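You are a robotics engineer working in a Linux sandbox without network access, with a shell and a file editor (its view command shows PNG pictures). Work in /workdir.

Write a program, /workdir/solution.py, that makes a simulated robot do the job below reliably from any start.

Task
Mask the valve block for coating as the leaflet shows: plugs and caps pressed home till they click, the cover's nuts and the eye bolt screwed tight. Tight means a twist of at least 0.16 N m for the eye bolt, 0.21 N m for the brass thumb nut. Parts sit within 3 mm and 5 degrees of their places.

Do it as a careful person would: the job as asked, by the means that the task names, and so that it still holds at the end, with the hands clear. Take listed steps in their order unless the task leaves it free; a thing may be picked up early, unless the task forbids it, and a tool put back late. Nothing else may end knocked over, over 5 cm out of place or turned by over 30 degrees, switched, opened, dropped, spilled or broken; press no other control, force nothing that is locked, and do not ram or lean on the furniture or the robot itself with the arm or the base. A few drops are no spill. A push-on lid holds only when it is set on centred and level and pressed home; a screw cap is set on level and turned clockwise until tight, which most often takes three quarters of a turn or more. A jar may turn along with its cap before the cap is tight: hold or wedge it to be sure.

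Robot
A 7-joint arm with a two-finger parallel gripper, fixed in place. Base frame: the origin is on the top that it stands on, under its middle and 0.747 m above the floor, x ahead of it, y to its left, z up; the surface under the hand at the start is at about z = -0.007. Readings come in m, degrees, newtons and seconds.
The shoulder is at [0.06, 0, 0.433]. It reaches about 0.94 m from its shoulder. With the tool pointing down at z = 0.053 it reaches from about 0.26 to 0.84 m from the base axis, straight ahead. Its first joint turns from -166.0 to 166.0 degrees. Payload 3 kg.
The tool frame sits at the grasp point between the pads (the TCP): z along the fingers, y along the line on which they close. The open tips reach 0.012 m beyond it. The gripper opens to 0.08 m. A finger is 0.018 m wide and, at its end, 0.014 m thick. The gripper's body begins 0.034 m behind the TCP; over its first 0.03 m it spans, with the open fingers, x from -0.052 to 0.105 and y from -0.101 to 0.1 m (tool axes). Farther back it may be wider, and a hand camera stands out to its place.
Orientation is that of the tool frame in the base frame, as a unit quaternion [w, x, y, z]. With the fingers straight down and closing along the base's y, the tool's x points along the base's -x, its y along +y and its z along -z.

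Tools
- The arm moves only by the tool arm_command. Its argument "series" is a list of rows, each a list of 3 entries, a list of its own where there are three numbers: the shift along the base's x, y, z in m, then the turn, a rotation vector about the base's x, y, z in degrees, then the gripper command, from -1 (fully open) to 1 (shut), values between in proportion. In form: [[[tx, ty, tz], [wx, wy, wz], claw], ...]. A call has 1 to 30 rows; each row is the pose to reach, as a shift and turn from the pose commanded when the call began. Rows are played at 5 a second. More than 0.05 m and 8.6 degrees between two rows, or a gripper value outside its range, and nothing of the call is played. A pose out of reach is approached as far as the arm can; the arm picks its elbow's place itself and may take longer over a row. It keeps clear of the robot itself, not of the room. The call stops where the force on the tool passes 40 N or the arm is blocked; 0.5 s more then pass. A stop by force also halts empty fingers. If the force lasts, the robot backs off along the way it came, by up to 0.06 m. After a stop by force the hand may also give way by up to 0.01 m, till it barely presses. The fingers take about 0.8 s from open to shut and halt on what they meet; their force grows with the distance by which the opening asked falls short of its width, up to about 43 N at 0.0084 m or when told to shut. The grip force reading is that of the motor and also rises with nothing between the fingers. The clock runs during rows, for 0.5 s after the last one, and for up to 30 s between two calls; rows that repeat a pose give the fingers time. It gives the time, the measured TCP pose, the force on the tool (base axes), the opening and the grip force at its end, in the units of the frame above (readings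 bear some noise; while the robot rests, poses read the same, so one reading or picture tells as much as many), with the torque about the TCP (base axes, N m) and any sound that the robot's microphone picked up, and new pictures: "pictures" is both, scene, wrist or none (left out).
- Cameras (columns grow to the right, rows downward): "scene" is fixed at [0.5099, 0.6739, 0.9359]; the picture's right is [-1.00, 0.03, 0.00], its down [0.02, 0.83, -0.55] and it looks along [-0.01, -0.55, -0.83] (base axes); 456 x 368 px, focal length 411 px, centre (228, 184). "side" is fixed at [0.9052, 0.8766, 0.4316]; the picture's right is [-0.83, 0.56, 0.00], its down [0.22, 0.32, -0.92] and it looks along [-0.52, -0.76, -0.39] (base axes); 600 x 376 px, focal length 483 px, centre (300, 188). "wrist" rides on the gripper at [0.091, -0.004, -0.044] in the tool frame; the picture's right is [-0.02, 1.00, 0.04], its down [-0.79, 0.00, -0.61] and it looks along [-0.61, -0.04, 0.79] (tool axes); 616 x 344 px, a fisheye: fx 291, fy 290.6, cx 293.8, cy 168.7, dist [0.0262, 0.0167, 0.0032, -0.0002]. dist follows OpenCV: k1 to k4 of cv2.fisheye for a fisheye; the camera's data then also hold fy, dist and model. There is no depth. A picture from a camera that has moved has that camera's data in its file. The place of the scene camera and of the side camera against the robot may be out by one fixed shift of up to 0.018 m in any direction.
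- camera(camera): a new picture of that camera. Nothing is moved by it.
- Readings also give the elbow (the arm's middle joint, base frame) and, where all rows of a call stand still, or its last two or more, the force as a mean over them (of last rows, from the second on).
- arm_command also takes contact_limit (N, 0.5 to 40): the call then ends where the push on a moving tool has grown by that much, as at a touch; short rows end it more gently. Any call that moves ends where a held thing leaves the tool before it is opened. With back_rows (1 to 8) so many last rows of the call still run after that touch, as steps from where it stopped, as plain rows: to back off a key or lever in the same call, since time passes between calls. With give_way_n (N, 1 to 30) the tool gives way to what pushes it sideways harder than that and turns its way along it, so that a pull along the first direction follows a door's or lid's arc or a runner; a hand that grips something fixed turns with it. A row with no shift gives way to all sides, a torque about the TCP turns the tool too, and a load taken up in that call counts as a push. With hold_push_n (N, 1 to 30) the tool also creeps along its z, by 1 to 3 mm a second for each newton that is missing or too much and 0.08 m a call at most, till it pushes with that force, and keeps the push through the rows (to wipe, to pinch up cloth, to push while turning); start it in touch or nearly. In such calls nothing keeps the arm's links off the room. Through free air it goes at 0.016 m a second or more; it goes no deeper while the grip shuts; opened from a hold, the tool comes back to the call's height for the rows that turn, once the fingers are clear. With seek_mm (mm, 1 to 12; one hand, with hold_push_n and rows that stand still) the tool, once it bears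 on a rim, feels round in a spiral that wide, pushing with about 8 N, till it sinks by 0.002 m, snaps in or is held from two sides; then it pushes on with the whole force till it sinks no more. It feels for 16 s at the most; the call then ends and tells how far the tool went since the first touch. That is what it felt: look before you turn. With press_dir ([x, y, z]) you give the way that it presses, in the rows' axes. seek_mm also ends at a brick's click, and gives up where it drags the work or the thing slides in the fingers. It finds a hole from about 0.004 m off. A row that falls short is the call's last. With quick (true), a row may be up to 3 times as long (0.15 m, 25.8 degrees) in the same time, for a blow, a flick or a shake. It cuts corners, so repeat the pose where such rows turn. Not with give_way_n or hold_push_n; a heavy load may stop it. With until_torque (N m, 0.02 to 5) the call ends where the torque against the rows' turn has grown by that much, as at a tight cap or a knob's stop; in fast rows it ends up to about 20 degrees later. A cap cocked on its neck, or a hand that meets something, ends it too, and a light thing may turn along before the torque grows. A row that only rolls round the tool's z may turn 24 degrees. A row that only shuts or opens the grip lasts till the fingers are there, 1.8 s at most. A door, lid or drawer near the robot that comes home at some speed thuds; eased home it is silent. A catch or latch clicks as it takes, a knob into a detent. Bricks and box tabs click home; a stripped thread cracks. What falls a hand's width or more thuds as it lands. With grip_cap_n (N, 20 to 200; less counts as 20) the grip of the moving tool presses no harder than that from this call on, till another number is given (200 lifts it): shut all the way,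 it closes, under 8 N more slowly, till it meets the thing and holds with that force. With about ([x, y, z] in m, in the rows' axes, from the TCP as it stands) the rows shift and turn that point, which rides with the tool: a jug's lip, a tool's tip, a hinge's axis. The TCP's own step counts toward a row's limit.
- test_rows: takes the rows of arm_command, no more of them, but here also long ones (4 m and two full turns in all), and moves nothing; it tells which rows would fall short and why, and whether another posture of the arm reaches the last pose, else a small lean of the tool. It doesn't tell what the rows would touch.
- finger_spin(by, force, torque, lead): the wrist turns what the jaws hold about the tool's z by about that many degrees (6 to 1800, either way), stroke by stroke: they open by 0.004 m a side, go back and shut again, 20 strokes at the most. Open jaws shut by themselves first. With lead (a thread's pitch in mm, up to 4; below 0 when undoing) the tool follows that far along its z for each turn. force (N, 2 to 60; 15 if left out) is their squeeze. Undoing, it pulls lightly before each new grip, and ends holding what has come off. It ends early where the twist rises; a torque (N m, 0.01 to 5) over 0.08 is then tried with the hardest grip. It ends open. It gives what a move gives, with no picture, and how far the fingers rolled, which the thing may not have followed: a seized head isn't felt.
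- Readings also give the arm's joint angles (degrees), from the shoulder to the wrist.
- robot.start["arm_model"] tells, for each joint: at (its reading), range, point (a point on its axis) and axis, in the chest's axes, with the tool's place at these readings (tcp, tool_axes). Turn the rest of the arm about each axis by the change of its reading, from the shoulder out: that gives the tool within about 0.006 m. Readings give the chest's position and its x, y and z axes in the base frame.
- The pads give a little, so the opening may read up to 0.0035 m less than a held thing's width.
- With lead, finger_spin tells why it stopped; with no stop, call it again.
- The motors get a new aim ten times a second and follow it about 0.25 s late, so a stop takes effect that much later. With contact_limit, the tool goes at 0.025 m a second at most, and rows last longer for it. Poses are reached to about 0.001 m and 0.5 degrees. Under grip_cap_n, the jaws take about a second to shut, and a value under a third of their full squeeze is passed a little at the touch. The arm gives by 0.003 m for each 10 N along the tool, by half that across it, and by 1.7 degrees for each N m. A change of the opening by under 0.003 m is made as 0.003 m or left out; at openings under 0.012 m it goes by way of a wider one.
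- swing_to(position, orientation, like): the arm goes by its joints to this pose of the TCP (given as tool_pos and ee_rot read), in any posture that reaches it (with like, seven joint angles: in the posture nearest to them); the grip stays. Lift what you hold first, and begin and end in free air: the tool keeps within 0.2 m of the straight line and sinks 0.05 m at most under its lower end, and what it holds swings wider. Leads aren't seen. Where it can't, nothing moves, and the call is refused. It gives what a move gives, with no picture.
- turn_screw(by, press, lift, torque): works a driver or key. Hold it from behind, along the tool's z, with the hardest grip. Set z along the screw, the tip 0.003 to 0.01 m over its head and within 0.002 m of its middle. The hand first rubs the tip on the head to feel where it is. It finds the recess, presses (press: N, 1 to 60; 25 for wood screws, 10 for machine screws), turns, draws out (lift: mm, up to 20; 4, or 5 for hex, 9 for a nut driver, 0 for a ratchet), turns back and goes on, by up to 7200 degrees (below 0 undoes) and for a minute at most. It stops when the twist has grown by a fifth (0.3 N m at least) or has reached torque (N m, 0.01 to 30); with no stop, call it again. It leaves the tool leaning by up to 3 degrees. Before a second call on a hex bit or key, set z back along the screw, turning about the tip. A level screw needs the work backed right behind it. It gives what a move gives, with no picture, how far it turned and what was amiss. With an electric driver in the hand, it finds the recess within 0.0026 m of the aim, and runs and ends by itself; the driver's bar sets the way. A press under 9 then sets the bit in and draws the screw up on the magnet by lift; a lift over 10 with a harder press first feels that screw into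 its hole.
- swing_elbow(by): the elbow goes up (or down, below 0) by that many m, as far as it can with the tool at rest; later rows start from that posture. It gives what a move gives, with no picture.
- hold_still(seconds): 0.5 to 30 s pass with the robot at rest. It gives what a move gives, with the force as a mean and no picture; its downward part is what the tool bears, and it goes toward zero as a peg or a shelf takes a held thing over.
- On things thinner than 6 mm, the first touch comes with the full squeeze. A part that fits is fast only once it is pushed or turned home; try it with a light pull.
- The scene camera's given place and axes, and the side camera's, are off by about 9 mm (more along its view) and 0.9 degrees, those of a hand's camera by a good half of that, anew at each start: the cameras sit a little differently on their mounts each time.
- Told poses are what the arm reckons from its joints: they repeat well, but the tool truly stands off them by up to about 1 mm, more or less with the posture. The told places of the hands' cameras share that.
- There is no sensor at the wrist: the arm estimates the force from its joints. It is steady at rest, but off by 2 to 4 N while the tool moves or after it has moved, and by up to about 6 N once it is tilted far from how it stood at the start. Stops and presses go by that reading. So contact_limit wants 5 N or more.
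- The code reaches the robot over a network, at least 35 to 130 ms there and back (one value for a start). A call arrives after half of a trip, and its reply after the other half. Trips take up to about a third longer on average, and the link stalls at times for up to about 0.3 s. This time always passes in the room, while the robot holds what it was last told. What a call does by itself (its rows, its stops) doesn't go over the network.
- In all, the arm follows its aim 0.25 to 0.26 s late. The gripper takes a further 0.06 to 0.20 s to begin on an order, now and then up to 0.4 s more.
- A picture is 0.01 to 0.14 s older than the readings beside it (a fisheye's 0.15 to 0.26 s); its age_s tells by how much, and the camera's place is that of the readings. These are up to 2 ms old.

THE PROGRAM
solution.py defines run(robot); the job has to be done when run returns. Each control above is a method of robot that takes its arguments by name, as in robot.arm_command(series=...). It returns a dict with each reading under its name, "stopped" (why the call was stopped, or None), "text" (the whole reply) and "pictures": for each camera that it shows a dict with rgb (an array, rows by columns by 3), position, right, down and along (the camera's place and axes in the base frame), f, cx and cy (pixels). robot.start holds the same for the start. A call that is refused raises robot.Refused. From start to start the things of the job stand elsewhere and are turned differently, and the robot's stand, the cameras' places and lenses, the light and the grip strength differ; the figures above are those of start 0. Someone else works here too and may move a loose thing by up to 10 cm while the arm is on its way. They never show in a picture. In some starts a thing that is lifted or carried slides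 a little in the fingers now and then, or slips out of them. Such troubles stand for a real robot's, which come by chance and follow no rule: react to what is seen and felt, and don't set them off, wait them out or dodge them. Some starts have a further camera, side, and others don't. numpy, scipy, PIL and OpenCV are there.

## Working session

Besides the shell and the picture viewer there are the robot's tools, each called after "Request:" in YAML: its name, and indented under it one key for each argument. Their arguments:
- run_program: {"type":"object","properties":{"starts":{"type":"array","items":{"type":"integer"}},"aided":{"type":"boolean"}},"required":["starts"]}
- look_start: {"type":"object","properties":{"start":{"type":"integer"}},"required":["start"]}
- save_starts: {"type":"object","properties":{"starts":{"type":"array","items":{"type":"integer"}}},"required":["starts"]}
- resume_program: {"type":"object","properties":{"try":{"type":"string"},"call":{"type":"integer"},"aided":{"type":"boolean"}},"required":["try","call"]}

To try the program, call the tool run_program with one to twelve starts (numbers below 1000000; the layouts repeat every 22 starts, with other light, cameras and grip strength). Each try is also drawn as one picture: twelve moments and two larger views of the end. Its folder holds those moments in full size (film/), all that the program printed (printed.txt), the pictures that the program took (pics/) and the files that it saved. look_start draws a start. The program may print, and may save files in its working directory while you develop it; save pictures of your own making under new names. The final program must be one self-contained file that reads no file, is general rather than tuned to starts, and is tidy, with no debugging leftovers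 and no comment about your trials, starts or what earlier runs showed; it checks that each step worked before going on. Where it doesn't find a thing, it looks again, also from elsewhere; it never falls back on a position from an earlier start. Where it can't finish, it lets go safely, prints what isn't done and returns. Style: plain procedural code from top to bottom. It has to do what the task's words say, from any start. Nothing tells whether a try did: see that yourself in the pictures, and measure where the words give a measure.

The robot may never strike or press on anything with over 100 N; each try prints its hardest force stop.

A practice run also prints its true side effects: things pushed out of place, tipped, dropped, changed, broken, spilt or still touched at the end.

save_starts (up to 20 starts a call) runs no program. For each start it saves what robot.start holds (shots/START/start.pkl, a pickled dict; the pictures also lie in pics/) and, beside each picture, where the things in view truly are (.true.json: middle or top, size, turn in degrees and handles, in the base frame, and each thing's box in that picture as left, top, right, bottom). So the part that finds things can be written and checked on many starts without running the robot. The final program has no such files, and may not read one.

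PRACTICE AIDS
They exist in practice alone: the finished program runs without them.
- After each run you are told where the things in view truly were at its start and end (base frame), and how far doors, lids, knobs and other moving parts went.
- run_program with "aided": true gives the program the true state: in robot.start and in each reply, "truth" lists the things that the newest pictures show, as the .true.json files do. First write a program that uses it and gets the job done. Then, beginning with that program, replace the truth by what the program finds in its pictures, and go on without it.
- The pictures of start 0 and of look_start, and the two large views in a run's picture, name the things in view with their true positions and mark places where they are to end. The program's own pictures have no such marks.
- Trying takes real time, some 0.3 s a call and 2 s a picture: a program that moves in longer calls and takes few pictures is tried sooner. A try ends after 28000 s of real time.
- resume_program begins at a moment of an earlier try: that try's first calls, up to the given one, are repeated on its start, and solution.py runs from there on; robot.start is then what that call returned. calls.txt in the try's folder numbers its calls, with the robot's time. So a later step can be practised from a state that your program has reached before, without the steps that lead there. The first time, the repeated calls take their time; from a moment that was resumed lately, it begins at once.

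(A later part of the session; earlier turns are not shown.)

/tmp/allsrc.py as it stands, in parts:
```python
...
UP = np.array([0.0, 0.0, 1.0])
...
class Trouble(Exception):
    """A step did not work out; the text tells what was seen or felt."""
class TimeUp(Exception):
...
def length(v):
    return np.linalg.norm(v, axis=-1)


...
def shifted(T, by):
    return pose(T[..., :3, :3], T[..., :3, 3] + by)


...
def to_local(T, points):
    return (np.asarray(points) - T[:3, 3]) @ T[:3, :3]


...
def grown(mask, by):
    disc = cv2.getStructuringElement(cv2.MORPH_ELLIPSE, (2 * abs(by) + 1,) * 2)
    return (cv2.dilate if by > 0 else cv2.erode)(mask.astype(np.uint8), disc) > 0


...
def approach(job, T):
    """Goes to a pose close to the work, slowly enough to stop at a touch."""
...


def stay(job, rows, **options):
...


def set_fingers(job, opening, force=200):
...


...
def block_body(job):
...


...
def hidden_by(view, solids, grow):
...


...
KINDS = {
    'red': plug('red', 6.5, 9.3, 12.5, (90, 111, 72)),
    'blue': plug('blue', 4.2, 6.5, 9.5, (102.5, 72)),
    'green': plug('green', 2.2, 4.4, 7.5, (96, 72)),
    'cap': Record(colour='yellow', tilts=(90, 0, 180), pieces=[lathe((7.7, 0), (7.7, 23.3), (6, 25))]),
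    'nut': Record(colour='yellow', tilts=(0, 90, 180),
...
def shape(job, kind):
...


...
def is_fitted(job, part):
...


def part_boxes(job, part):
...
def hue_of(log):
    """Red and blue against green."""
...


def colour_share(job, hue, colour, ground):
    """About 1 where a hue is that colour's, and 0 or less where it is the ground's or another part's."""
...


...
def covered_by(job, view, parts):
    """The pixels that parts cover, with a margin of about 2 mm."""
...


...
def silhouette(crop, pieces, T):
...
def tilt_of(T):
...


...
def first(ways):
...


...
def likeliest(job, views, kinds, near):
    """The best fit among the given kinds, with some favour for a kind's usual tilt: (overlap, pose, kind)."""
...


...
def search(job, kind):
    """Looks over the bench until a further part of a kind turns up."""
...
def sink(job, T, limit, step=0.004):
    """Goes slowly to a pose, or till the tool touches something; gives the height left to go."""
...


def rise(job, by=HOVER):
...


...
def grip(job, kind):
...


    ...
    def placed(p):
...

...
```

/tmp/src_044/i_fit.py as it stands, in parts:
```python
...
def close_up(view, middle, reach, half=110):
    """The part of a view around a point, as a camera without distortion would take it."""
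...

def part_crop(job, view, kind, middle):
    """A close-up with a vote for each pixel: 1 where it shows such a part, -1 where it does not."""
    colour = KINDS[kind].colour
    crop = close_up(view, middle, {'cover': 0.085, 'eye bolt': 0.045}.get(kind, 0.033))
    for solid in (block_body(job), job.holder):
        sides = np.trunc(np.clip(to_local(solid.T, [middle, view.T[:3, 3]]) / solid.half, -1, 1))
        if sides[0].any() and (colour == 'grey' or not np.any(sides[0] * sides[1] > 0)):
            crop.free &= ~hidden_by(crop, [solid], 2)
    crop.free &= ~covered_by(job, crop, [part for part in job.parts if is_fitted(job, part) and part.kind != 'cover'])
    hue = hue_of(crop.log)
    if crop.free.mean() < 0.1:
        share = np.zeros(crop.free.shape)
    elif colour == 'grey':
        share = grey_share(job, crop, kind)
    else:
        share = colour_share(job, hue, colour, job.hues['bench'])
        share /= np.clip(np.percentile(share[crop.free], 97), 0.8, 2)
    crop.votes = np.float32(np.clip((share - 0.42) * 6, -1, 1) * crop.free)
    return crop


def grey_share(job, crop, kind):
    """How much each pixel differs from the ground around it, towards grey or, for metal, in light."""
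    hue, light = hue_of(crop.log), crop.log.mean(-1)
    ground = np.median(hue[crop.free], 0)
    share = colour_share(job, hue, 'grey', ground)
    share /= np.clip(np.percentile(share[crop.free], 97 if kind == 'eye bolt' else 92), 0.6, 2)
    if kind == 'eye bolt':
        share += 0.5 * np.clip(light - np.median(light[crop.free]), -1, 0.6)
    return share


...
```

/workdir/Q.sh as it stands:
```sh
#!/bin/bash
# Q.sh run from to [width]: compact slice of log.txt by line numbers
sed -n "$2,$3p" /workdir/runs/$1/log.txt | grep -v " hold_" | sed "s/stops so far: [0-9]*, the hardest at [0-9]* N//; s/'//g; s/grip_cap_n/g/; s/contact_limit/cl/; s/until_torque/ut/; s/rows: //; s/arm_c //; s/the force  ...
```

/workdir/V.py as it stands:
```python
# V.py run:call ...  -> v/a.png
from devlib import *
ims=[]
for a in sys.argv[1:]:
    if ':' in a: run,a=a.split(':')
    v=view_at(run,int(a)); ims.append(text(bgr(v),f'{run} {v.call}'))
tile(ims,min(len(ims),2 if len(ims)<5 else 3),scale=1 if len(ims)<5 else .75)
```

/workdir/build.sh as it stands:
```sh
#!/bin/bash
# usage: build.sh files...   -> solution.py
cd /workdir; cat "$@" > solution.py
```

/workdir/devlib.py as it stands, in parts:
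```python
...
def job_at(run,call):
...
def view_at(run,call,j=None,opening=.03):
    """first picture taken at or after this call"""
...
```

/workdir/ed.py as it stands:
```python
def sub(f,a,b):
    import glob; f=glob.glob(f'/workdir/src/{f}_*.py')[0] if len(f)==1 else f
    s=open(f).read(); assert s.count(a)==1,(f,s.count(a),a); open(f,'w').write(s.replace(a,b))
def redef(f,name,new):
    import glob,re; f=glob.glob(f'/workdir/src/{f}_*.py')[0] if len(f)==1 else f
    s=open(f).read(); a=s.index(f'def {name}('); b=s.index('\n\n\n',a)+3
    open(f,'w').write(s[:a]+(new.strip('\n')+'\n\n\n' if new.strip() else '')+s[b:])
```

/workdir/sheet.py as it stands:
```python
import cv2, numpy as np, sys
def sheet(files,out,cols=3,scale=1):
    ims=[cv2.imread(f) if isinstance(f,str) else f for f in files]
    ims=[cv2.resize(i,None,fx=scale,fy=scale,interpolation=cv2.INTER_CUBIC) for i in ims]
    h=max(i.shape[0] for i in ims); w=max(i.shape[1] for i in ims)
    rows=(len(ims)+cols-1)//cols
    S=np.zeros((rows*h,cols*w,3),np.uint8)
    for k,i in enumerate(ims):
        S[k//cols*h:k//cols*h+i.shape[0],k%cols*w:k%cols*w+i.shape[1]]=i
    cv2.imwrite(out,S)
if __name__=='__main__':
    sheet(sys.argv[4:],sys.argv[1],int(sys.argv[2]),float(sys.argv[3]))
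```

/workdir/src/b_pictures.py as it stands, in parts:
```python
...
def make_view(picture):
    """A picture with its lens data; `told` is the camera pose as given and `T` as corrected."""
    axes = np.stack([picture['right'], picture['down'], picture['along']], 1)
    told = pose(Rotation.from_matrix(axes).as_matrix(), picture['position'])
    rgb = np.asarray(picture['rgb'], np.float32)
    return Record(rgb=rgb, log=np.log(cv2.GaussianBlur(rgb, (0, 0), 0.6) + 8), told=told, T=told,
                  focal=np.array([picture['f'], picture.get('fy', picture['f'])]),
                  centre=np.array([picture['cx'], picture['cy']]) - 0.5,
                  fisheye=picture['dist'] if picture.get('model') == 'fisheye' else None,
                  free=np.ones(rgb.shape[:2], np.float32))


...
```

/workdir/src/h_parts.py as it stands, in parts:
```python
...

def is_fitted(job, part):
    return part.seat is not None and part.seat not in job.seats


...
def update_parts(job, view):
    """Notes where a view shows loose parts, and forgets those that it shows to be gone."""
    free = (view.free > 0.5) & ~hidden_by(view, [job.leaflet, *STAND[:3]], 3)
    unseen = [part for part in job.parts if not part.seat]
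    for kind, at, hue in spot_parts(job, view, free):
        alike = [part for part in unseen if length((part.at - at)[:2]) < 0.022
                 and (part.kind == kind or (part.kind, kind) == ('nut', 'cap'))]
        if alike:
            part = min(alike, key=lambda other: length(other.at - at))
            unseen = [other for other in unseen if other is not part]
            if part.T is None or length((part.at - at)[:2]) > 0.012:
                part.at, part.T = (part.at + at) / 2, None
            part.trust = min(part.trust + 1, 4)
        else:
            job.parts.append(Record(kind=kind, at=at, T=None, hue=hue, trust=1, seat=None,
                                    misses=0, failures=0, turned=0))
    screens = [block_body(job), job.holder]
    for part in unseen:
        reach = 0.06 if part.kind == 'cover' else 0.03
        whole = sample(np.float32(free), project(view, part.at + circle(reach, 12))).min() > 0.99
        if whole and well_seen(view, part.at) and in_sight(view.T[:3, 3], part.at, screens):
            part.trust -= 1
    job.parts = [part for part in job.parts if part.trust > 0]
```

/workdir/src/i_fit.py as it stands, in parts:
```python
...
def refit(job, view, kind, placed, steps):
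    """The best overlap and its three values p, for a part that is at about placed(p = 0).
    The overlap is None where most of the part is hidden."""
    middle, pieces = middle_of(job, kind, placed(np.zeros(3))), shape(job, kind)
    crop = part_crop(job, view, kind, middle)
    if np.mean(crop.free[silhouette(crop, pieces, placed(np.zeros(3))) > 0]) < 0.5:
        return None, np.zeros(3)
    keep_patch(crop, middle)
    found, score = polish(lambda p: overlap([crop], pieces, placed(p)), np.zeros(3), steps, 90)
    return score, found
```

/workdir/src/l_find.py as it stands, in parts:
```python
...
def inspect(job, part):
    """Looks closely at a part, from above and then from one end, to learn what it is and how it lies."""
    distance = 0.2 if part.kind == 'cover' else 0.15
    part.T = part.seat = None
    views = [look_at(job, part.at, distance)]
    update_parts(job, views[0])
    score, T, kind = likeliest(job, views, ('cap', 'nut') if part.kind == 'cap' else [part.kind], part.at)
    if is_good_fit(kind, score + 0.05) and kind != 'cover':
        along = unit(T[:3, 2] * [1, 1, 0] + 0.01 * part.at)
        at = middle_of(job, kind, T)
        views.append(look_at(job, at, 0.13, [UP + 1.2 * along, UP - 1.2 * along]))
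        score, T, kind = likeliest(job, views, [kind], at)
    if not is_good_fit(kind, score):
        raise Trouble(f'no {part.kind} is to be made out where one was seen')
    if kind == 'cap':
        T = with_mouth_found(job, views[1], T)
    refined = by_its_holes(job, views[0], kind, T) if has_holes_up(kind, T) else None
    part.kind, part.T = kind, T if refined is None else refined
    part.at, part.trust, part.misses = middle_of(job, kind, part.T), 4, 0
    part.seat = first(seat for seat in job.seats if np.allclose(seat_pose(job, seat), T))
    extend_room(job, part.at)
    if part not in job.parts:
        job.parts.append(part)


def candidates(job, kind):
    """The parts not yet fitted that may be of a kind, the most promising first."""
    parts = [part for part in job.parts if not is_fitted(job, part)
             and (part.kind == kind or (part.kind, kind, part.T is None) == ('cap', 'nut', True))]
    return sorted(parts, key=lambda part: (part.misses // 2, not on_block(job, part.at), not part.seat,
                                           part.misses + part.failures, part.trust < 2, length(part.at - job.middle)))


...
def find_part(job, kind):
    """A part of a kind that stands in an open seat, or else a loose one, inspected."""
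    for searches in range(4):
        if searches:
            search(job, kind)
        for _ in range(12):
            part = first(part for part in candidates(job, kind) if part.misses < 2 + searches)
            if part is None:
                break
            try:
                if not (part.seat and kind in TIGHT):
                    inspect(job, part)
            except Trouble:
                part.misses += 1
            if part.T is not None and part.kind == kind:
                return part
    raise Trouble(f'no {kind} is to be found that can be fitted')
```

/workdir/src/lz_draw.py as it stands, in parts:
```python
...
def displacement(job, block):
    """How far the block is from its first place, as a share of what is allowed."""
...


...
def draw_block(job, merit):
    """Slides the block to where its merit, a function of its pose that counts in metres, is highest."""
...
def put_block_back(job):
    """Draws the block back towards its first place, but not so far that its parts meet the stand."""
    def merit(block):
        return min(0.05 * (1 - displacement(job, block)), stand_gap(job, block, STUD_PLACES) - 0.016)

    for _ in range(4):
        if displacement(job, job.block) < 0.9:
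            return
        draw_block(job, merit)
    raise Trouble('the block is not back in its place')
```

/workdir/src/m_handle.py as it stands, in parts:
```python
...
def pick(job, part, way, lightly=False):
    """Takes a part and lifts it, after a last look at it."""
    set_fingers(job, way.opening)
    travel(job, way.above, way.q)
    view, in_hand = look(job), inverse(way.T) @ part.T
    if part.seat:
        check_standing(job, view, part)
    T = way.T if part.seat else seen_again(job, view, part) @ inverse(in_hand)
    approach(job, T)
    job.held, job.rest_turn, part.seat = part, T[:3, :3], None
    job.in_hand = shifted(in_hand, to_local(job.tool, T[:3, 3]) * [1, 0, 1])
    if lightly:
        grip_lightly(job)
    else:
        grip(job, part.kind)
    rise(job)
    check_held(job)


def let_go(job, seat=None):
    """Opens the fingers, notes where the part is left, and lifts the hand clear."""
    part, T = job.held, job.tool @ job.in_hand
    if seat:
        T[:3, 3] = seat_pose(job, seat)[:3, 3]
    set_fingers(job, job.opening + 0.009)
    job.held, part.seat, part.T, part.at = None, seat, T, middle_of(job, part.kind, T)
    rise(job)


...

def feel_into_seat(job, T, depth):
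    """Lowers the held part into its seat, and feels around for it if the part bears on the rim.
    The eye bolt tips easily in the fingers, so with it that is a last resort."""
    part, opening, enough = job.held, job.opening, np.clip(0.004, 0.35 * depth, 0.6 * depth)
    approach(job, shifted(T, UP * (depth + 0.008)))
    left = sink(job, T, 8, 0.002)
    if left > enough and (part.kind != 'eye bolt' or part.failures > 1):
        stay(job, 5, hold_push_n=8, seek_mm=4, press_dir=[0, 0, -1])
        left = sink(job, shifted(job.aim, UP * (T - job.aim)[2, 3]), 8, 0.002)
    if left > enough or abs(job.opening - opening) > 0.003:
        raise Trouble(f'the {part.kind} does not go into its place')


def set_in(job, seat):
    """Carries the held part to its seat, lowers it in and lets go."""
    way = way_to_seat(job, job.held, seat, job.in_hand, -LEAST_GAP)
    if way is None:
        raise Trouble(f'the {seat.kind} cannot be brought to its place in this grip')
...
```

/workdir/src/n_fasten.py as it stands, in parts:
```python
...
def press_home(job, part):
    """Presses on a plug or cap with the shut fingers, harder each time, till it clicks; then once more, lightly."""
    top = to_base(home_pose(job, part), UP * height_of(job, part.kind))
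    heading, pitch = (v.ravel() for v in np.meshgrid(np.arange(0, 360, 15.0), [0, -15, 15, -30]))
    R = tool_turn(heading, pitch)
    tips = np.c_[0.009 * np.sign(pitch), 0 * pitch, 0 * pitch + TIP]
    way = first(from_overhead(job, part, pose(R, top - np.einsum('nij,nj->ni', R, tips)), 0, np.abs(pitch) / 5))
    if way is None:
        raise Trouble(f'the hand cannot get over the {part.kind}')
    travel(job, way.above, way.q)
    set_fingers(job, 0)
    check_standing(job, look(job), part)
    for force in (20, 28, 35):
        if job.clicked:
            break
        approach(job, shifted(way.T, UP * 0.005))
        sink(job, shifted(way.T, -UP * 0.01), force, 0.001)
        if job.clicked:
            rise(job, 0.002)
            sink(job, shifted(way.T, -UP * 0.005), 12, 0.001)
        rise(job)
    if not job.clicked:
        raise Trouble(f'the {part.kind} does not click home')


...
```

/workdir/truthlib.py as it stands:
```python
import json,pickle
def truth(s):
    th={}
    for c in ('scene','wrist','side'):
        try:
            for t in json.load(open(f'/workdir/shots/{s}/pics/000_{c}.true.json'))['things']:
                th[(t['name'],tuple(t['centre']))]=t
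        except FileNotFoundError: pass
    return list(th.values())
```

```bash
cd /workdir; for s in 133 139 144 146 147 149 150 151 153; do echo == $s; n=$(grep -n "===== eye" runs/047_start$s/log.txt | head -1 | cut -d: -f1); bash Q.sh 047_start$s $n $((n+260)) 175 | grep "cl: 8 \|TROUBLE\|seek\|g: 20 (.*.0 1.0.*o .0[23]\|likeliest 2\|refit" | head -24; done
```

```text
== 133
# likeliest 2 eye bolt .69 tilt 101 [.692 .321 .008]
# refit .48 [-2.5  3.5  3. ]
1067 1739.1 {g: 20 (2 [0 0 0] .0 1.0)} [.6887 .3326 .0122] F [1.2 .2 .6] M .07 o .035 19.3
# likeliest 2 eye bolt .69 tilt 101 [.376 .124 .008]
# refit .67 [.8 .4 1. ]
1087 1773.9 {g: 20 (2 [0 0 0] .0 1.0)} [.389 .1273 .0149] F [.7 -.1 -.3] M .06 o .0347 17.6
1092 1785.9 {cl: 8 (6 [.0 .0 -11.7] .0 1.0)} [.3021 .317 .0728] F [.8 .6 .0] M -.13 o .0347 18.3
== 139
# likeliest 2 eye bolt .81 tilt 101 [.617 .155 .004]
# refit .78 [0.  .2 1. ]
948 1480.5 {g: 20 (2 [0 0 0] .0 1.0)} [.6168 .1627 .0095] F [.9 -.3 1.4] M .02 o .0319 19.3 
# likeliest 2 eye bolt .76 tilt 101 [.375 .188 .004]
# refit .76 [-.1  0.  -1.1]
967 1514.5 {g: 20 (2 [0 0 0] .0 1.0)} [.3856 .1866 .0123] F [1.3 .0 2.7] M .0 o .0315 17.9 
973 1527.5 {cl: 8 (6 [.0 .0 -11.4] .0 1.0)} [.3573 .3981 .0633] F [.6 .8 2.1] M .12 o .0315 17.1 
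== 144
# likeliest 2 eye bolt .69 tilt 101 [.342 .144 .005]
# refit .5 [-.3  1.8 -3.8]
955 1549.8 {g: 20 (2 [0 0 0] .0 1.0)} [.3354 .1509 .0102] F [.2 .0 -2.4] M -.02 o .032 17.8
# likeliest 2 eye bolt .68 tilt 101 [.354 .373 .005]
# refit .78 [ 0.  -.4  .8]
975 1580.7 {g: 20 (2 [0 0 0] .0 1.0)} [.3658 .3731 .0125] F [-.5 1.2 -.6] M .1 o .0317 17.6
981 1593.8 {cl: 8 (6 [.0 .0 -11.4] .0 1.0)} [.5776 .1147 .0663] F [-2.0 2.2 -.4] M .29 o .0317 18.3 stopped in row 6: touch
== 146
# likeliest 2 eye bolt .87 tilt 101 [.722 .257 .007]
# refit .85 [-.3  .5  .1]
# likeliest 2 eye bolt .82 tilt 101 [.569 .002 .007]
# refit .77 [-.2 -.2 -.3]
994 1624.2 {g: 20 (2 [0 0 0] .0 1.0)} [.5815 .0039 .0144] F [-1.2 -.8 1.4] M -.3 o .0352 18.4
1001 1638.8 {cl: 8 (6 [.0 .0 -11.7] .0 1.0)} [.47 .2385 .0761] F [-.8 .3 .3] M .05 o .0352 17.6 stopped in row 6: touch
# TROUBLE in set_in the eye bolt does not go into its place
# likeliest 2 eye bolt .8 tilt 101 [.499 -.004 .007]
# refit .75 [ .2  .2 -.3]
1028 1682.7 {g: 20 (2 [0 0 0] .0 1.0)} [.5103 .0027 .0146] F [-.9 -.9 2.3] M -.08 o .0352 18.8
1034 1694.2 {cl: 8 (6 [.0 .0 -11.7] .0 1.0)} [.4661 .2232 .074] F [-.6 2.3 -.4] M -.23 o .0352 18.5
== 147
# likeliest 2 eye bolt .75 tilt 101 [.656 -.383 -.001]
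# refit .63 [-.1  .3  .4]
1000 1626.3 {g: 20 (2 [0 0 0] .0 1.0)} [.6636 -.3803 .0043] F [-1.3 -1.6 -1.4] M .03 o .0337 17.7
# likeliest 2 eye bolt .78 tilt 101 [.525 -.276 -.001]
# refit .75 [ .2 -.1 -1.4]
1019 1660.2 {g: 20 (2 [0 0 0] .0 1.0)} [.527 -.2876 .0068] F [-1.3 -3.1 -2.7] M -.11 o .0337 18.2
1025 1672.4 {cl: 8 (6 [.0 .0 -11.6] .0 1.0)} [.4372 -.0791 .0632] F [-2.1 -3.0 -2.6] M .07 o .0337 18.6
== 149
# likeliest 2 eye bolt .62 tilt 101 [.84 .063 .008]
# refit .58 [-.8  .6  1.4]
1122 1800.9 {g: 20 (2 [0 0 0] .0 1.0)} [.8327 .0734 .0153] F [-.1 1.1 .5] M .21 o .0344 18.9 
1127 1812.8 {cl: 8 (6 [.0 .0 -11.7] .0 1.0)} [.4167 .2405 .0727] F [-1.1 4.3 -1.3] M .22 o .0344 19.1 
== 150
# likeliest 2 eye bolt .74 tilt 101 [.518 .149 .002]
# refit .69 [ .5 -.5 -1.6]
929 1546.9 {g: 20 (2 [0 0 0] .0 1.0)} [.5255 .1397 .0098] F [2.5 .4 2.8] M .44 o .0316 18.5 
935 1559.2 {cl: 8 (6 [.0 .0 -11.4] .0 1.0)} [.3623 .2626 .061] F [3.1 .8 .3] M .19 o .0316 18.3 
== 151
# likeliest 2 eye bolt .84 tilt 101 [.39 -.24 .009]
# refit .78 [-.1 -.6  1.3]
982 1602.6 {g: 20 (2 [0 0 0] .0 1.0)} [.4006 -.2344 .016] F [-1.6 -1.9 .6] M .05 o .0355 18.2 
987 1614.0 {cl: 8 (6 [.0 .0 -11.7] .0 1.0)} [.3919 .0959 .0774] F [-.7 1.4 -3.0] M -.02 o .0355 17.6  stopped in row 6: touch
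# TROUBLE in set_in the eye bolt does not go into its place
# likeliest 2 eye bolt .85 tilt 101 [.482 -.257 .009]
# refit .8 [ .2  .9 -.9]
1012 1651.9 {g: 20 (2 [0 0 0] .0 1.0)} [.4771 -.2674 .0159] F [.2 2.3 -.2] M .02 o .0355 17.6 
1018 1664.4 {cl: 8 (6 [.0 .0 -11.7] .0 1.0)} [.3917 .0955 .0791] F [-1.2 2.0 -2.6] M -.07 o .0355 18.1  stopped in row 6: touch
# TROUBLE in set_in the eye bolt does not go into its place
# likeliest 2 eye bolt .79 tilt 101 [.478 -.254 .009]
# refit .8 [-.1  .3  .3]
1044 1705.1 {g: 20 (2 [0 0 0] .0 1.0)} [.4774 -.2657 .0157] F [.1 .9 -1.5] M -.12 o .0355 18.0 
1049 1718.3 {cl: 8 (6 [.0 .0 -11.7] .0 1.0)} [.3916 .1142 .0747] F [.6 -1.7 4.2] M .1 o .0355 17.9 
== 153
# likeliest 2 eye bolt .86 tilt 101 [.887 .074 .002]
# refit .87 [-.4 -.4 -.6]
999 1586.3 {g: 20 (2 [0 0 0] .0 1.0)} [.8864 .071 .0111] F [1.0 .2 .8] M -.02 o .0306 15.8
# TROUBLE in pick the hand could not rise: stopped in row 3: the held thing left the tool
# likeliest 2 eye bolt .82 tilt 101 [.888 .07 .002]
# refit .84 [ 1.2 -.9  .8]
1021 1620.0 {g: 20 (2 [0 0 0] .0 1.0)} [.8888 .0668 .011] F [.5 -.4 -.4] M -.04 o .0294 16.5
# likeliest 2 eye bolt .78 tilt 101 [.577 .022 .002]
# refit .83 [.3 .2 1. ]
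1042 1657.6 {g: 20 (2 [0 0 0] .0 1.0)} [.5876 .0279 .0098] F [1.4 3.2 .4] M .02 o .0315 17.8
1048 1669.3 {cl: 8 (6 [.0 .0 -11.4] .0 1.0)} [.4297 .1927 .0651] F [-.8 1.0 .3] M .05 o .0315 18.2 stopped in row 6: touch
# TROUBLE in set_in the eye bolt does not go into its place
# likeliest 2 eye bolt .86 tilt 101 [.512 .048 .002]
# refit .84 [ .3 -.1  .1]
1076 1711.8 {g: 20 (2 [0 0 0] .0 1.0)} [.5196 .0386 .0104] F [-.5 1.7 1.3] M .19 o .0315 19.0
1082 1723.6 {cl: 8 (6 [.0 .0 -11.4] .0 1.0)} [.4299 .1931 .0635] F [.7 1.5 .4] M .27 o .0317 16.2 stopped in row 6: touch
```

```bash
cd /workdir && nproc && cat > t30.py <<'EOF'
# scores of cap / nut hypotheses on all logged inspections
from devlib import *
import re,multiprocessing as mp
cv2.setNumThreads(1)
def items(run,kinds):
    out=[];c=0;first_=None
    for l in open(f'runs/{run}/log.txt'):
        if l[0].isdigit(): c=int(l.split()[0]); o=float(re.search(r' o (\S+)',l)[1])
        m=re.match(r' *# likeliest (\d) ([a-z ]+) ([\d.]+) tilt (\d+) (\[.*\])',l)
        if m and m[2] in kinds:
            if m[1]=='1': first_=c
            else: out.append((run,first_,c,o,m[2],float(m[3]),int(m[4]),eval(m[5])))
    return out
def work(it):
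    run,c0,c1,o,kind,s,tilt,at=it; j=job_at(run,c0); at=np.array(at)
    j.parts=[p for p in j.parts if p.seat or length(p.at-at)>.02]
    vs=[view_at(run,c,j,o) for c in (c0,c1)]
    return it,[round(likeliest(j,vs[:n],[k],at)[0],2) for n in (1,2) for k in ('cap','nut')]
if __name__=='__main__':
    its=[]
    for d in sorted(glob.glob('runs/04[67]_start*')):
        I=items(os.path.basename(d),('cap','nut')); its+=I if '148' in d else I[::3]
    R=mp.Pool(os.cpu_count()).map(work,its); pickle.dump(R,open('/tmp/t30.pkl','wb'))
    for k in ('cap','nut'):
        A=np.array([r for it,r in R if it[4]==k and not(k=='nut' and '148' in it[0])]); sg=1 if k=='cap' else -1; i=0 if k=='cap' else 1
        print(k,len(A),'score1',np.percentile(A[:,i],[0,5,25,50]),'score2',np.percentile(A[:,2+i],[0,5,25,50]),'margin1',np.percentile(sg*(A[:,0]-A[:,1]),[0,5,25,50]),'margin2',np.percentile(sg*(A[:,2]-A[:,3]),[0,5,25,50]))
    for it,r in R:
        if '148' in it[0] and it[4]=='nut': print(it[1],it[4:],r)
EOF
time python3 t30.py
```

```text
2
cap 76 score1 [0.8    0.8625 0.91   0.94  ] score2 [0.87  0.895 0.93  0.95 ] margin1 [0.     0.05   0.0875 0.12  ] margin2 [0.06   0.1325 0.17   0.21  ]
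nut 23 score1 [0.45  0.813 0.875 0.9  ] score2 [0.37  0.803 0.87  0.9  ] margin1 [0.02  0.174 0.235 0.26 ] margin2 [0.06  0.191 0.22  0.25 ]
646 ('nut', 0.88, 0, [0.334, 0.007, 0.005]) [np.float64(0.63), np.float64(0.86), np.float64(0.64), np.float64(0.88)]
676 ('nut', 0.42, 0, [0.427, 0.491, 0.005]) [np.float64(0.16), np.float64(0.25), np.float64(0.19), np.float64(0.29)]
689 ('nut', 0.87, 0, [0.52, 0.184, 0.005]) [np.float64(0.6), np.float64(0.86), np.float64(0.6), np.float64(0.87)]
720 ('nut', 0.76, 90, [0.569, 0.358, 0.01]) [np.float64(0.8), np.float64(0.86), np.float64(0.84), np.float64(0.76)]
831 ('nut', 0.74, 0, [0.574, 0.249, 0.005]) [np.float64(0.8), np.float64(0.86), np.float64(0.87), np.float64(0.74)]
real	0m17.113s
user	0m32.144s
sys	0m0.897s
```

```bash
cd /workdir && cat > e_.py <<'EOF'
from ed import *
sub('b','''                  free=np.ones(rgb.shape[:2], np.float32))''','''                  free=np.ones(rgb.shape[:2], np.float32), holes=[], pixels=np.zeros((0, 2)))''')
redef('i','part_crop','''
def part_crop(job, view, kind, middle):
    """A close-up with a vote for each pixel: 1 where it shows such a part, -1 where it does not,
    and 0 where it is hidden or may show a neighbour of the same colour."""
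    colour = KINDS[kind].colour
    crop = close_up(view, middle, {'cover': 0.085, 'eye bolt': 0.045}.get(kind, 0.033))
    for solid in (block_body(job), job.holder):
        sides = np.trunc(np.clip(to_local(solid.T, [middle, view.T[:3, 3]]) / solid.half, -1, 1))
        if sides[0].any() and (colour == 'grey' or not np.any(sides[0] * sides[1] > 0)):
            crop.free &= ~hidden_by(crop, [solid], 2)
    crop.free &= ~covered_by(job, crop, [part for part in job.parts if is_fitted(job, part) and part.kind != 'cover'])
    if crop.free.mean() < 0.1:
        share = np.zeros(crop.free.shape)
    elif colour == 'grey':
        share = grey_share(job, crop, kind)
    else:
        share = colour_share(job, hue_of(crop.log), colour, job.hues['bench'])
        share /= np.clip(np.percentile(share[crop.free], 97), 0.8, CLIP)
    neighbours = [solid for part in job.parts for solid in part_boxes(job, part)
                  if KINDS[part.kind].colour == colour != 'grey' and 0.025 < length(part.at - middle) < 0.15]
    share[hidden_by(crop, neighbours, 1) & (share > 0.42)] = 0.42
    crop.votes = np.float32(np.clip((share - 0.42) * 6, -1, 1) * crop.free)
    return crop
''')
EOF
python3 e_.py; for c in 2 2.6 3.2 5; do sed -i "s/0.8, \(CLIP\|[0-9.]*\))$/0.8, $c)/" src/i_fit.py; grep -n "0.8, " src/i_fit.py; python3 t30.py | sed 's/np.float64//g'; done
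```

```text
31:        share /= np.clip(np.percentile(share[crop.free], 97), 0.8, 2)
cap 76 score1 [0.8    0.8625 0.91   0.94  ] score2 [0.87  0.895 0.93  0.95 ] margin1 [0.     0.05   0.0875 0.12  ] margin2 [0.06   0.1325 0.17   0.21  ]
nut 23 score1 [0.45  0.813 0.875 0.9  ] score2 [0.4   0.803 0.87  0.9  ] margin1 [0.02  0.174 0.235 0.26 ] margin2 [0.06  0.191 0.22  0.25 ]
646 ('nut', 0.88, 0, [0.334, 0.007, 0.005]) [(0.63), (0.86), (0.64), (0.88)]
676 ('nut', 0.42, 0, [0.427, 0.491, 0.005]) [(0.16), (0.25), (0.19), (0.29)]
689 ('nut', 0.87, 0, [0.52, 0.184, 0.005]) [(0.6), (0.86), (0.6), (0.87)]
720 ('nut', 0.76, 90, [0.569, 0.358, 0.01]) [(0.8), (0.86), (0.84), (0.76)]
831 ('nut', 0.74, 0, [0.574, 0.249, 0.005]) [(0.8), (0.86), (0.87), (0.74)]
31:        share /= np.clip(np.percentile(share[crop.free], 97), 0.8, 2.6)
cap 76 score1 [0.8    0.8625 0.91   0.94  ] score2 [0.87  0.895 0.93  0.95 ] margin1 [0.     0.05   0.0875 0.12  ] margin2 [0.06   0.1325 0.17   0.21  ]
nut 23 score1 [0.45  0.813 0.875 0.9  ] score2 [0.4   0.803 0.87  0.9  ] margin1 [0.02  0.174 0.235 0.26 ] margin2 [0.06  0.191 0.22  0.25 ]
646 ('nut', 0.88, 0, [0.334, 0.007, 0.005]) [(0.63), (0.86), (0.64), (0.88)]
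676 ('nut', 0.42, 0, [0.427, 0.491, 0.005]) [(0.16), (0.25), (0.19), (0.29)]
689 ('nut', 0.87, 0, [0.52, 0.184, 0.005]) [(0.6), (0.86), (0.6), (0.87)]
720 ('nut', 0.76, 90, [0.569, 0.358, 0.01]) [(0.8), (0.86), (0.84), (0.76)]
831 ('nut', 0.74, 0, [0.574, 0.249, 0.005]) [(0.8), (0.86), (0.87), (0.74)]
31:        share /= np.clip(np.percentile(share[crop.free], 97), 0.8, 3.2)
cap 76 score1 [0.8    0.8625 0.91   0.94  ] score2 [0.87  0.895 0.93  0.95 ] margin1 [0.     0.05   0.0875 0.12  ] margin2 [0.06   0.1325 0.17   0.21  ]
nut 23 score1 [0.45  0.813 0.875 0.9  ] score2 [0.4   0.803 0.87  0.9  ] margin1 [0.02  0.174 0.235 0.26 ] margin2 [0.06  0.191 0.22  0.25 ]
646 ('nut', 0.88, 0, [0.334, 0.007, 0.005]) [(0.63), (0.86), (0.64), (0.88)]
676 ('nut', 0.42, 0, [0.427, 0.491, 0.005]) [(0.16), (0.25), (0.19), (0.29)]
689 ('nut', 0.87, 0, [0.52, 0.184, 0.005]) [(0.6), (0.86), (0.6), (0.87)]
720 ('nut', 0.76, 90, [0.569, 0.358, 0.01]) [(0.8), (0.86), (0.84), (0.76)]
831 ('nut', 0.74, 0, [0.574, 0.249, 0.005]) [(0.8), (0.86), (0.87), (0.74)]
31:        share /= np.clip(np.percentile(share[crop.free], 97), 0.8, 5)
cap 76 score1 [0.8    0.8625 0.91   0.94  ] score2 [0.87  0.895 0.93  0.95 ] margin1 [0.     0.05   0.0875 0.12  ] margin2 [0.06   0.1325 0.17   0.21  ]
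nut 23 score1 [0.45  0.813 0.875 0.9  ] score2 [0.4   0.803 0.87  0.9  ] margin1 [0.02  0.174 0.235 0.26 ] margin2 [0.06  0.191 0.22  0.25 ]
646 ('nut', 0.88, 0, [0.334, 0.007, 0.005]) [(0.63), (0.86), (0.64), (0.88)]
676 ('nut', 0.42, 0, [0.427, 0.491, 0.005]) [(0.16), (0.25), (0.19), (0.29)]
689 ('nut', 0.87, 0, [0.52, 0.184, 0.005]) [(0.6), (0.86), (0.6), (0.87)]
720 ('nut', 0.76, 90, [0.569, 0.358, 0.01]) [(0.8), (0.86), (0.84), (0.76)]
831 ('nut', 0.74, 0, [0.574, 0.249, 0.005]) [(0.8), (0.86), (0.87), (0.74)]
```

```bash
cd /workdir && sed -i "s/0.8, \(CLIP\|[0-9.]*\))$/0.8, 2)/" src/i_fit.py && cat > t28.py <<'EOF'
from devlib import *
run='047_start148'
j=job_at(run,467); at=np.array((.569,.358,.005))
v=view_at(run,719,j,.02); c=close_up(v,at,.033); h=hue_of(c.log); s=colour_share(j,h,'yellow',j.hues['bench'])
print(np.percentile(s,[50,90,97,99]))
for r in range(50,170,5): print(r,c.rgb[r,110].round(),h[r,110].round(2),s[r,110].round(2))
EOF
python3 t28.py
```

```text
[0.1335 0.9836 1.3539 1.4511]
50 [62. 41. 20.] [ 0.35 -0.59] 0.16
55 [59. 39. 16.] [ 0.35 -0.64] 0.25
60 [53. 34. 14.] [ 0.37 -0.65] 0.27
65 [49. 32. 12.] [ 0.36 -0.69] 0.32
70 [42. 26.  9.] [ 0.37 -0.71] 0.36
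75 [32. 19.  5.] [ 0.4  -0.75] 0.44
80 [24. 11.  0.] [ 0.52 -0.87] 0.63
85 [65. 36.  6.] [ 0.49 -1.12] 0.91
90 [105.  60.   5.] [ 0.49 -1.62] 1.25
95 [115.  70.   4.] [ 0.46 -1.88] 1.45
100 [136.  87.   8.] [ 0.42 -1.79] 1.41
105 [156. 104.  11.] [ 0.38 -1.74] 1.38
110 [175. 120.  16.] [ 0.35 -1.66] 1.33
115 [186. 132.  19.] [ 0.33 -1.65] 1.32
120 [194. 139.  21.] [ 0.32 -1.62] 1.3
125 [199. 144.  22.] [ 0.31 -1.6 ] 1.29
130 [205. 150.  24.] [ 0.3  -1.58] 1.28
135 [211. 155.  25.] [ 0.3  -1.59] 1.28
140 [215. 161.  39.] [ 0.27 -1.28] 1.1
145 [125.  91.  23.] [ 0.29 -1.12] 1.02
150 [58. 38. 13.] [ 0.36 -0.81] 0.55
155 [63. 44. 22.] [ 0.31 -0.58] 0.14
160 [71. 50. 25.] [ 0.31 -0.58] 0.14
165 [77. 54. 27.] [ 0.32 -0.58] 0.14
```

```bash
cd /workdir && cat > e_.py <<'EOF'
from ed import *
sub('i','''    if crop.free.mean() < 0.1:
        share = np.zeros(crop.free.shape)
    elif colour == 'grey':
        share = grey_share(job, crop, kind)
    else:
        share = colour_share(job, hue_of(crop.log), colour, job.hues['bench'])
        share /= np.clip(np.percentile(share[crop.free], 97), 0.8, 2)
''','''    share = np.zeros(crop.free.shape)
    if crop.free.mean() > 0.1:
        share = grey_share(job, crop, kind) if colour == 'grey' else coloured_share(job, crop, colour)
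''')
sub('i','''def grey_share(''','''def coloured_share(job, crop, colour):
    """How much of a colour each pixel has, measured against the strongest of it in the close-up."""
    hue, bench = hue_of(crop.log), job.hues['bench']
    own = job.hues[colour] - bench
    shares = [colour_share(job, hue, colour, bench), (hue - bench) @ own / (own @ own)]
    return np.min([share / np.clip(np.percentile(share[crop.free], 97), 0.8, CLIP) for share in shares], 0)


def grey_share(''')
EOF
python3 e_.py; for c in 1.6 2 3; do sed -i "s/0.8, \(CLIP\|[0-9.]*\)) for/0.8, $c) for/" src/i_fit.py; echo $c; python3 t30.py | sed 's/np.float64//g' | grep -v "^6[47]"; done
```

```text
1.6
cap 76 score1 [0.84   0.8925 0.93   0.96  ] score2 [0.9    0.9075 0.94   0.96  ] margin1 [0.07   0.0775 0.11   0.13  ] margin2 [0.09   0.1475 0.2    0.22  ]
nut 23 score1 [0.45  0.813 0.87  0.9  ] score2 [0.4   0.803 0.86  0.9  ] margin1 [0.02  0.174 0.235 0.26 ] margin2 [0.06  0.16  0.215 0.23 ]
689 ('nut', 0.87, 0, [0.52, 0.184, 0.005]) [(0.61), (0.87), (0.61), (0.88)]
720 ('nut', 0.76, 90, [0.569, 0.358, 0.01]) [(0.84), (0.86), (0.86), (0.76)]
831 ('nut', 0.74, 0, [0.574, 0.249, 0.005]) [(0.86), (0.86), (0.91), (0.76)]
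2
cap 76 score1 [0.84 0.9  0.94 0.97] score2 [0.89 0.92 0.94 0.96] margin1 [0.07   0.0775 0.12   0.13  ] margin2 [0.15   0.1675 0.2075 0.225 ]
nut 23 score1 [0.45  0.813 0.87  0.9  ] score2 [0.4   0.803 0.86  0.9  ] margin1 [0.02  0.174 0.235 0.26 ] margin2 [0.06  0.16  0.215 0.23 ]
689 ('nut', 0.87, 0, [0.52, 0.184, 0.005]) [(0.61), (0.87), (0.61), (0.88)]
720 ('nut', 0.76, 90, [0.569, 0.358, 0.01]) [(0.89), (0.86), (0.9), (0.75)]
831 ('nut', 0.74, 0, [0.574, 0.249, 0.005]) [(0.9), (0.85), (0.93), (0.74)]
3
cap 76 score1 [0.84 0.9  0.94 0.97] score2 [0.89   0.92   0.9475 0.96  ] margin1 [0.07   0.0775 0.12   0.13  ] margin2 [0.15  0.17  0.21  0.225]
nut 23 score1 [0.45  0.813 0.87  0.9  ] score2 [0.4   0.803 0.86  0.9  ] margin1 [0.02  0.174 0.235 0.26 ] margin2 [0.06  0.16  0.215 0.23 ]
689 ('nut', 0.87, 0, [0.52, 0.184, 0.005]) [(0.61), (0.87), (0.61), (0.88)]
720 ('nut', 0.76, 90, [0.569, 0.358, 0.01]) [(0.89), (0.86), (0.91), (0.75)]
831 ('nut', 0.74, 0, [0.574, 0.249, 0.005]) [(0.9), (0.85), (0.92), (0.73)]
```

```bash
cd /workdir && cat > e_.py <<'EOF'
from ed import *
redef('i','part_crop','''
def part_crop(job, view, kind, middle):
    """A close-up with a vote for each pixel: 1 where it shows such a part, -1 where it does not,
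    and 0 where it is hidden or may show a neighbour of the same colour."""
    colour = KINDS[kind].colour
    crop = close_up(view, middle, {'cover': 0.085, 'eye bolt': 0.045}.get(kind, 0.033))
    for solid in (block_body(job), job.holder):
        sides = np.trunc(np.clip(to_local(solid.T, [middle, view.T[:3, 3]]) / solid.half, -1, 1))
        if sides[0].any() and (colour == 'grey' or not np.any(sides[0] * sides[1] > 0)):
            crop.free &= ~hidden_by(crop, [solid], 2)
    crop.free &= ~covered_by(job, crop, [part for part in job.parts if is_fitted(job, part) and part.kind != 'cover'])
    others = hidden_by(crop, [solid for part in job.parts if KINDS[part.kind].colour == colour != 'grey'
                              and 0.025 < length(part.at - middle) < 0.15 for solid in part_boxes(job, part)], 1)
    share, clear = np.zeros(crop.free.shape), crop.free & ~others
    if clear.mean() > 0.1:
        share = grey_share(job, crop, kind) if colour == 'grey' else coloured_share(job, crop, colour, clear)
    crop.votes = np.float32(np.clip((share - 0.42) * 6, -1, ~others) * crop.free)
    return crop
''')
redef('i','coloured_share','''
def coloured_share(job, crop, colour, clear):
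    """How much of a colour each pixel has, measured against the strongest of it among the clear pixels."""
    hue, bench = hue_of(crop.log), job.hues['bench']
    own = job.hues[colour] - bench
    shares = [colour_share(job, hue, colour, bench), (hue - bench) @ own / (own @ own)]
    return np.min([share / np.clip(np.percentile(share[clear], 97), 0.8, 2.5) for share in shares], 0)
''')
sub('i','''    if np.mean(crop.free[silhouette(crop, pieces, placed(np.zeros(3))) > 0]) < 0.5:
        return None, np.zeros(3)
''','''    expected = silhouette(crop, pieces, placed(np.zeros(3))) > 0
    if np.mean(crop.free[expected]) < 0.5:
        return None, np.zeros(3)
    crop.votes = np.minimum(crop.votes, grown(expected, 20))
''')
sub('l','''    score, T, kind = likeliest(job, views, ('cap', 'nut') if part.kind == 'cap' else [part.kind], part.at)
''','''    kinds = [kind for kind in KINDS if look_alike(kind, part.kind)]
    score, T, kind = likeliest(job, views, kinds, part.at)
''')
sub('l','likeliest(job, views, [kind], at)','likeliest(job, views, kinds, at)')
sub('h','''def is_fitted(''','''def look_alike(a, b):
    return a == b or {a, b} == {'cap', 'nut'}


def is_fitted(''')
sub('h','''        alike = [part for part in unseen if length((part.at - at)[:2]) < 0.022
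                 and (part.kind == kind or (part.kind, kind) == ('nut', 'cap'))]
''','''        alike = [part for part in unseen if length((part.at - at)[:2]) < 0.022 and look_alike(part.kind, kind)]
''')
sub('l','''             and (part.kind == kind or (part.kind, kind, part.T is None) == ('cap', 'nut', True))]''',
'''             and (part.kind == kind or (part.T is None and look_alike(part.kind, kind)))]''')
sub('l','''        if searches:
            search(job, kind)
''','''        if searches:
            for part in job.parts:
                part.T = part.T if part.seat else None
            search(job, kind)
''')
redef('m','grip','')
sub('m','''        grip(job, part.kind)
''','''        set_fingers(job, 0, 200 if part.kind in ('cover', 'nut') else 20)
''')
sub('m','set_fingers(job, job.opening + 0.009)','set_fingers(job, job.opening + (0.009 if seat else 0.013))')
sub('n','''        if job.clicked:
            rise(job, 0.002)
            sink(job, shifted(way.T, -UP * 0.005), 12, 0.001)
''','')
sub('n','till it clicks; then once more, lightly."""','till it clicks."""')
EOF
python3 e_.py; python3 t30.py | sed 's/np.float64//g' | grep -v "^6[47]"; cat > t31.py <<'EOF'
# plug / eye bolt scores now against the logged ones
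from t30 import *
def work2(it):
    run,c0,c1,o,kind,s,tilt,at=it; j=job_at(run,c0); at=np.array(at)
    j.parts=[p for p in j.parts if p.seat or length(p.at-at)>.02]
    vs=[view_at(run,c,j,o) for c in (c0,c1)]
    r=likeliest(j,vs,[kind],at)
    return it,r[0],tilt_of(r[1])
if __name__=='__main__':
    its=[]
    for d in sorted(glob.glob('runs/04[67]_start*')): its+=items(os.path.basename(d),('red','blue','green'))[::2]
    R=mp.Pool(2).map(work2,its)
    for k in ('red','blue','green'):
        A=np.array([(it[5],s) for it,s,t in R if it[4]==k]); print(k,len(A),np.percentile(A,[0,5,25,50],axis=0).T.round(2).tolist(),(A[:,1]-A[:,0]).min())
    print([(it[0],it[1],it[4:7],round(s,2),round(t)) for it,s,t in R if abs(t-it[6])>2])
EOF
python3 t31.py; cat runs/047_start137/log.txt | cut -c1-110 | tail -22
```

```text
cap 76 score1 [0.84 0.9  0.94 0.97] score2 [0.89   0.92   0.9475 0.96  ] margin1 [0.07   0.0775 0.12   0.13  ] margin2 [0.15  0.17  0.21  0.225]
nut 23 score1 [0.45  0.813 0.87  0.9  ] score2 [0.4   0.803 0.86  0.9  ] margin1 [0.02  0.174 0.235 0.26 ] margin2 [0.06  0.16  0.215 0.23 ]
689 ('nut', 0.87, 0, [0.52, 0.184, 0.005]) [(0.61), (0.87), (0.61), (0.88)]
720 ('nut', 0.76, 90, [0.569, 0.358, 0.01]) [(0.89), (0.86), (0.91), (0.75)]
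831 ('nut', 0.74, 0, [0.574, 0.249, 0.005]) [(0.9), (0.85), (0.92), (0.73)]
red 40 [[0.84, 0.84, 0.92, 0.94], [0.89, 0.9, 0.94, 0.95]] -0.005341995171147196
blue 53 [[0.85, 0.88, 0.92, 0.94], [0.85, 0.88, 0.92, 0.94]] -0.005670889645421284
green 31 [[0.9, 0.91, 0.93, 0.95], [0.91, 0.91, 0.94, 0.95]] -0.004276673860744706
[]
1 1.9 swing {'q': [10, -8, 1, 130, 11, 75, 27], 'dq': 0, 'err': 0.4} [0.4737, 0.1168, 0.4031] F [-0.7, 1.4, 2.
4 5.3 swing {'q': [16, -6, 6, 139, 27, 80, 30], 'dq': 0, 'err': 0.3} [0.3616, 0.219, 0.3471] F [-0.1, 1.0, 1.4
7 8.4 swing {'q': [30, -20, 3, 148, -1, 72, -6], 'dq': 0, 'err': 0.2} [0.3437, 0.1805, 0.3618] F [0.2, 1.0, 0.
10 11.4 swing {'q': [-2, -25, -2, 149, -2, 76, -3], 'dq': 0, 'err': 0.6} [0.3766, -0.0288, 0.383] F [-0.8, 1.1
13 14.4 swing {'q': [3, -13, -3, 142, -1, 51, -39], 'dq': 0, 'err': 0.3} [0.5067, 0.0047, 0.3725] F [0.0, 2.1,
16 18.2 swing {'q': [-6, -2, -9, 133, -66, 18, -96], 'dq': 4, 'err': 0.5} [0.6335, -0.1306, 0.4151] F [0.0, 1.
17 19.2 swing {'q': [-6, 4, -9, 133, -69, 16, -92], 'dq': 4, 'err': 0.5} [0.6331, -0.1303, 0.3657] F [-0.1, 2.
20 22.3 swing {'q': [-7, -10, -11, 138, -28, 52, -80], 'dq': 3, 'err': 0.6} [0.4974, -0.1929, 0.3826] F [-0.5,
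23 31.3 swing {'q': [-15, -12, -8, 142, -2, 50, -41], 'dq': 2, 'err': 0.4} [0.4724, -0.1782, 0.3695] F [-1.0, 
26 36.3 swing {'q': [-22, -3, 4, 139, -42, 37, -42], 'dq': 6, 'err': 0.4} [0.5396, -0.1939, 0.3506] F [0.2, 0.
29 41.8 swing {'q': [13, 14, 0, 150, -39, 30, -30], 'dq': 0, 'err': 0.7} [0.4362, 0.0738, 0.1505] F [1.0, 1.5,
```

```bash
cd /workdir && cat t24.py; python3 V.py 047_start137:17 20 23 26
```

```text
from devlib import *
data=pickle.load(open('surveys.pkl','rb'))
for s,run in sorted(data.items(),key=lambda x:x[0]%22):
    if len(sys.argv)>1 and s%2!=int(sys.argv[1]): continue
    j=job_at(run,0)
    allc=[int(l.split()[0].rstrip(':.')) for l in open(f'runs/{run}/calls.txt') if 'camera' in l]
    vs=[v for v in (view_at(run,c,j,.08) for c in allc[1:10]) if v.T[2,3]>.33][:6]
    sc,h=find_holder(j,vs)
    cks=sorted(int(f.split('_')[-1][:-4]) for f in glob.glob(f'runs/{run}/ck_*.pkl'))
    out=[]
    for c in cks[:6]:
        v=view_at(run,max(a for a in allc if a<=c),j,.0)
        out.append('%.1f/%.2f'%holder_in_view(j,v,h))
    print(s%22,round(sc,2),round(length(h.T[:3,3]-j.holder.T[:3,3]),3),*out,flush=True)
```

View /workdir/v/a.png

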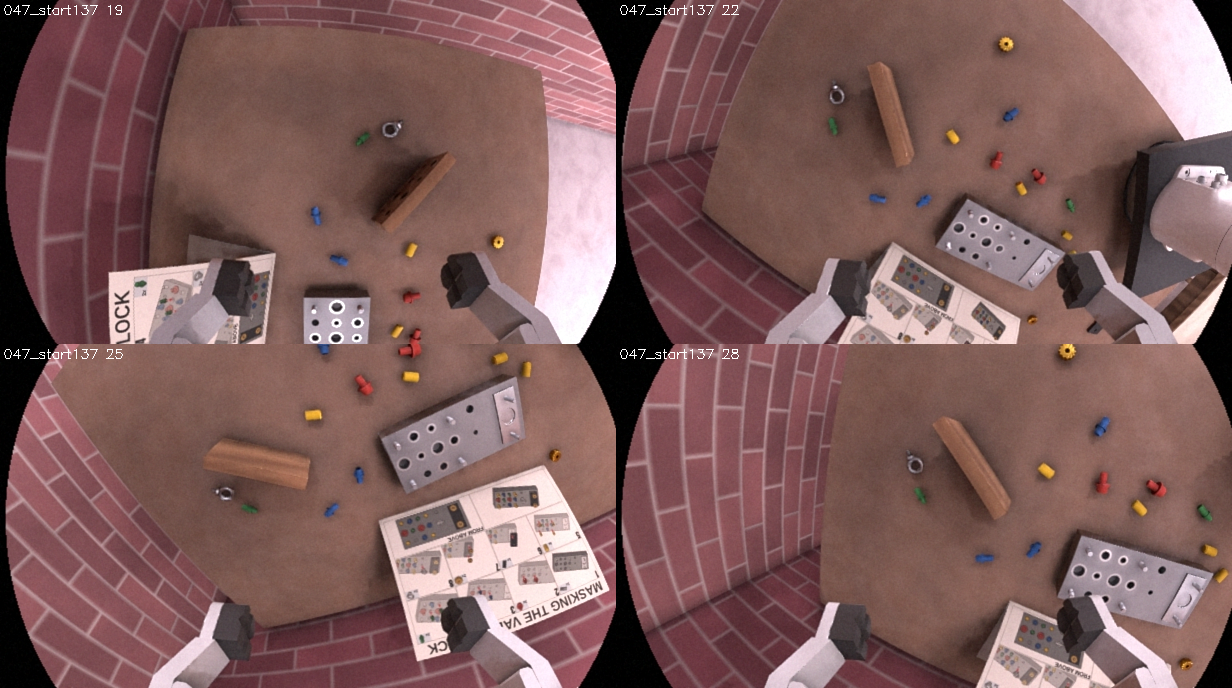

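```bash
cd /workdir && cat > e_.py <<'EOF'
from ed import *
redef('m','feel_into_seat','''
def feel_into_seat(job, T, depth):
    """Lowers the held part into its seat, and feels around for it if the part bears on the rim.
    The eye bolt tips in the fingers when it is dragged, so it is dabbed at places close by first."""
    part, opening, enough = job.held, job.opening, np.clip(0.004, 0.35 * depth, 0.6 * depth)
    across, along = 0.0015 * T[:3, 1], 0.0018 * np.cross(T[:3, 1], UP)
    for aside in (0, across, -across, along, -along) if part.kind == 'eye bolt' else [0]:
        approach(job, shifted(T, aside + UP * (depth + 0.008)))
        left = sink(job, shifted(T, aside), 8, 0.002)
        if left <= enough:
            break
    if left > enough and (part.kind != 'eye bolt' or part.failures > 1):
        stay(job, 5, hold_push_n=8, seek_mm=4, press_dir=[0, 0, -1])
        left = sink(job, shifted(job.aim, UP * (T - job.aim)[2, 3]), 8, 0.002)
    if left > enough or abs(job.opening - opening) > 0.003:
        raise Trouble(f'the {part.kind} does not go into its place')
''')
sub('src/lz_draw.py','''        if displacement(job, job.block) < 0.9:
            return
        draw_block(job, merit)
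    raise Trouble('the block is not back in its place')
''','''        if displacement(job, job.block) > 0.9:
            draw_block(job, merit)
    if displacement(job, job.block) > 1:
        raise Trouble('the block is not back in its place')
''')
EOF
python3 e_.py; ./build.sh src/*.py dev_tail.py; python3 -c "import solution"
```

```text
(no output)
```

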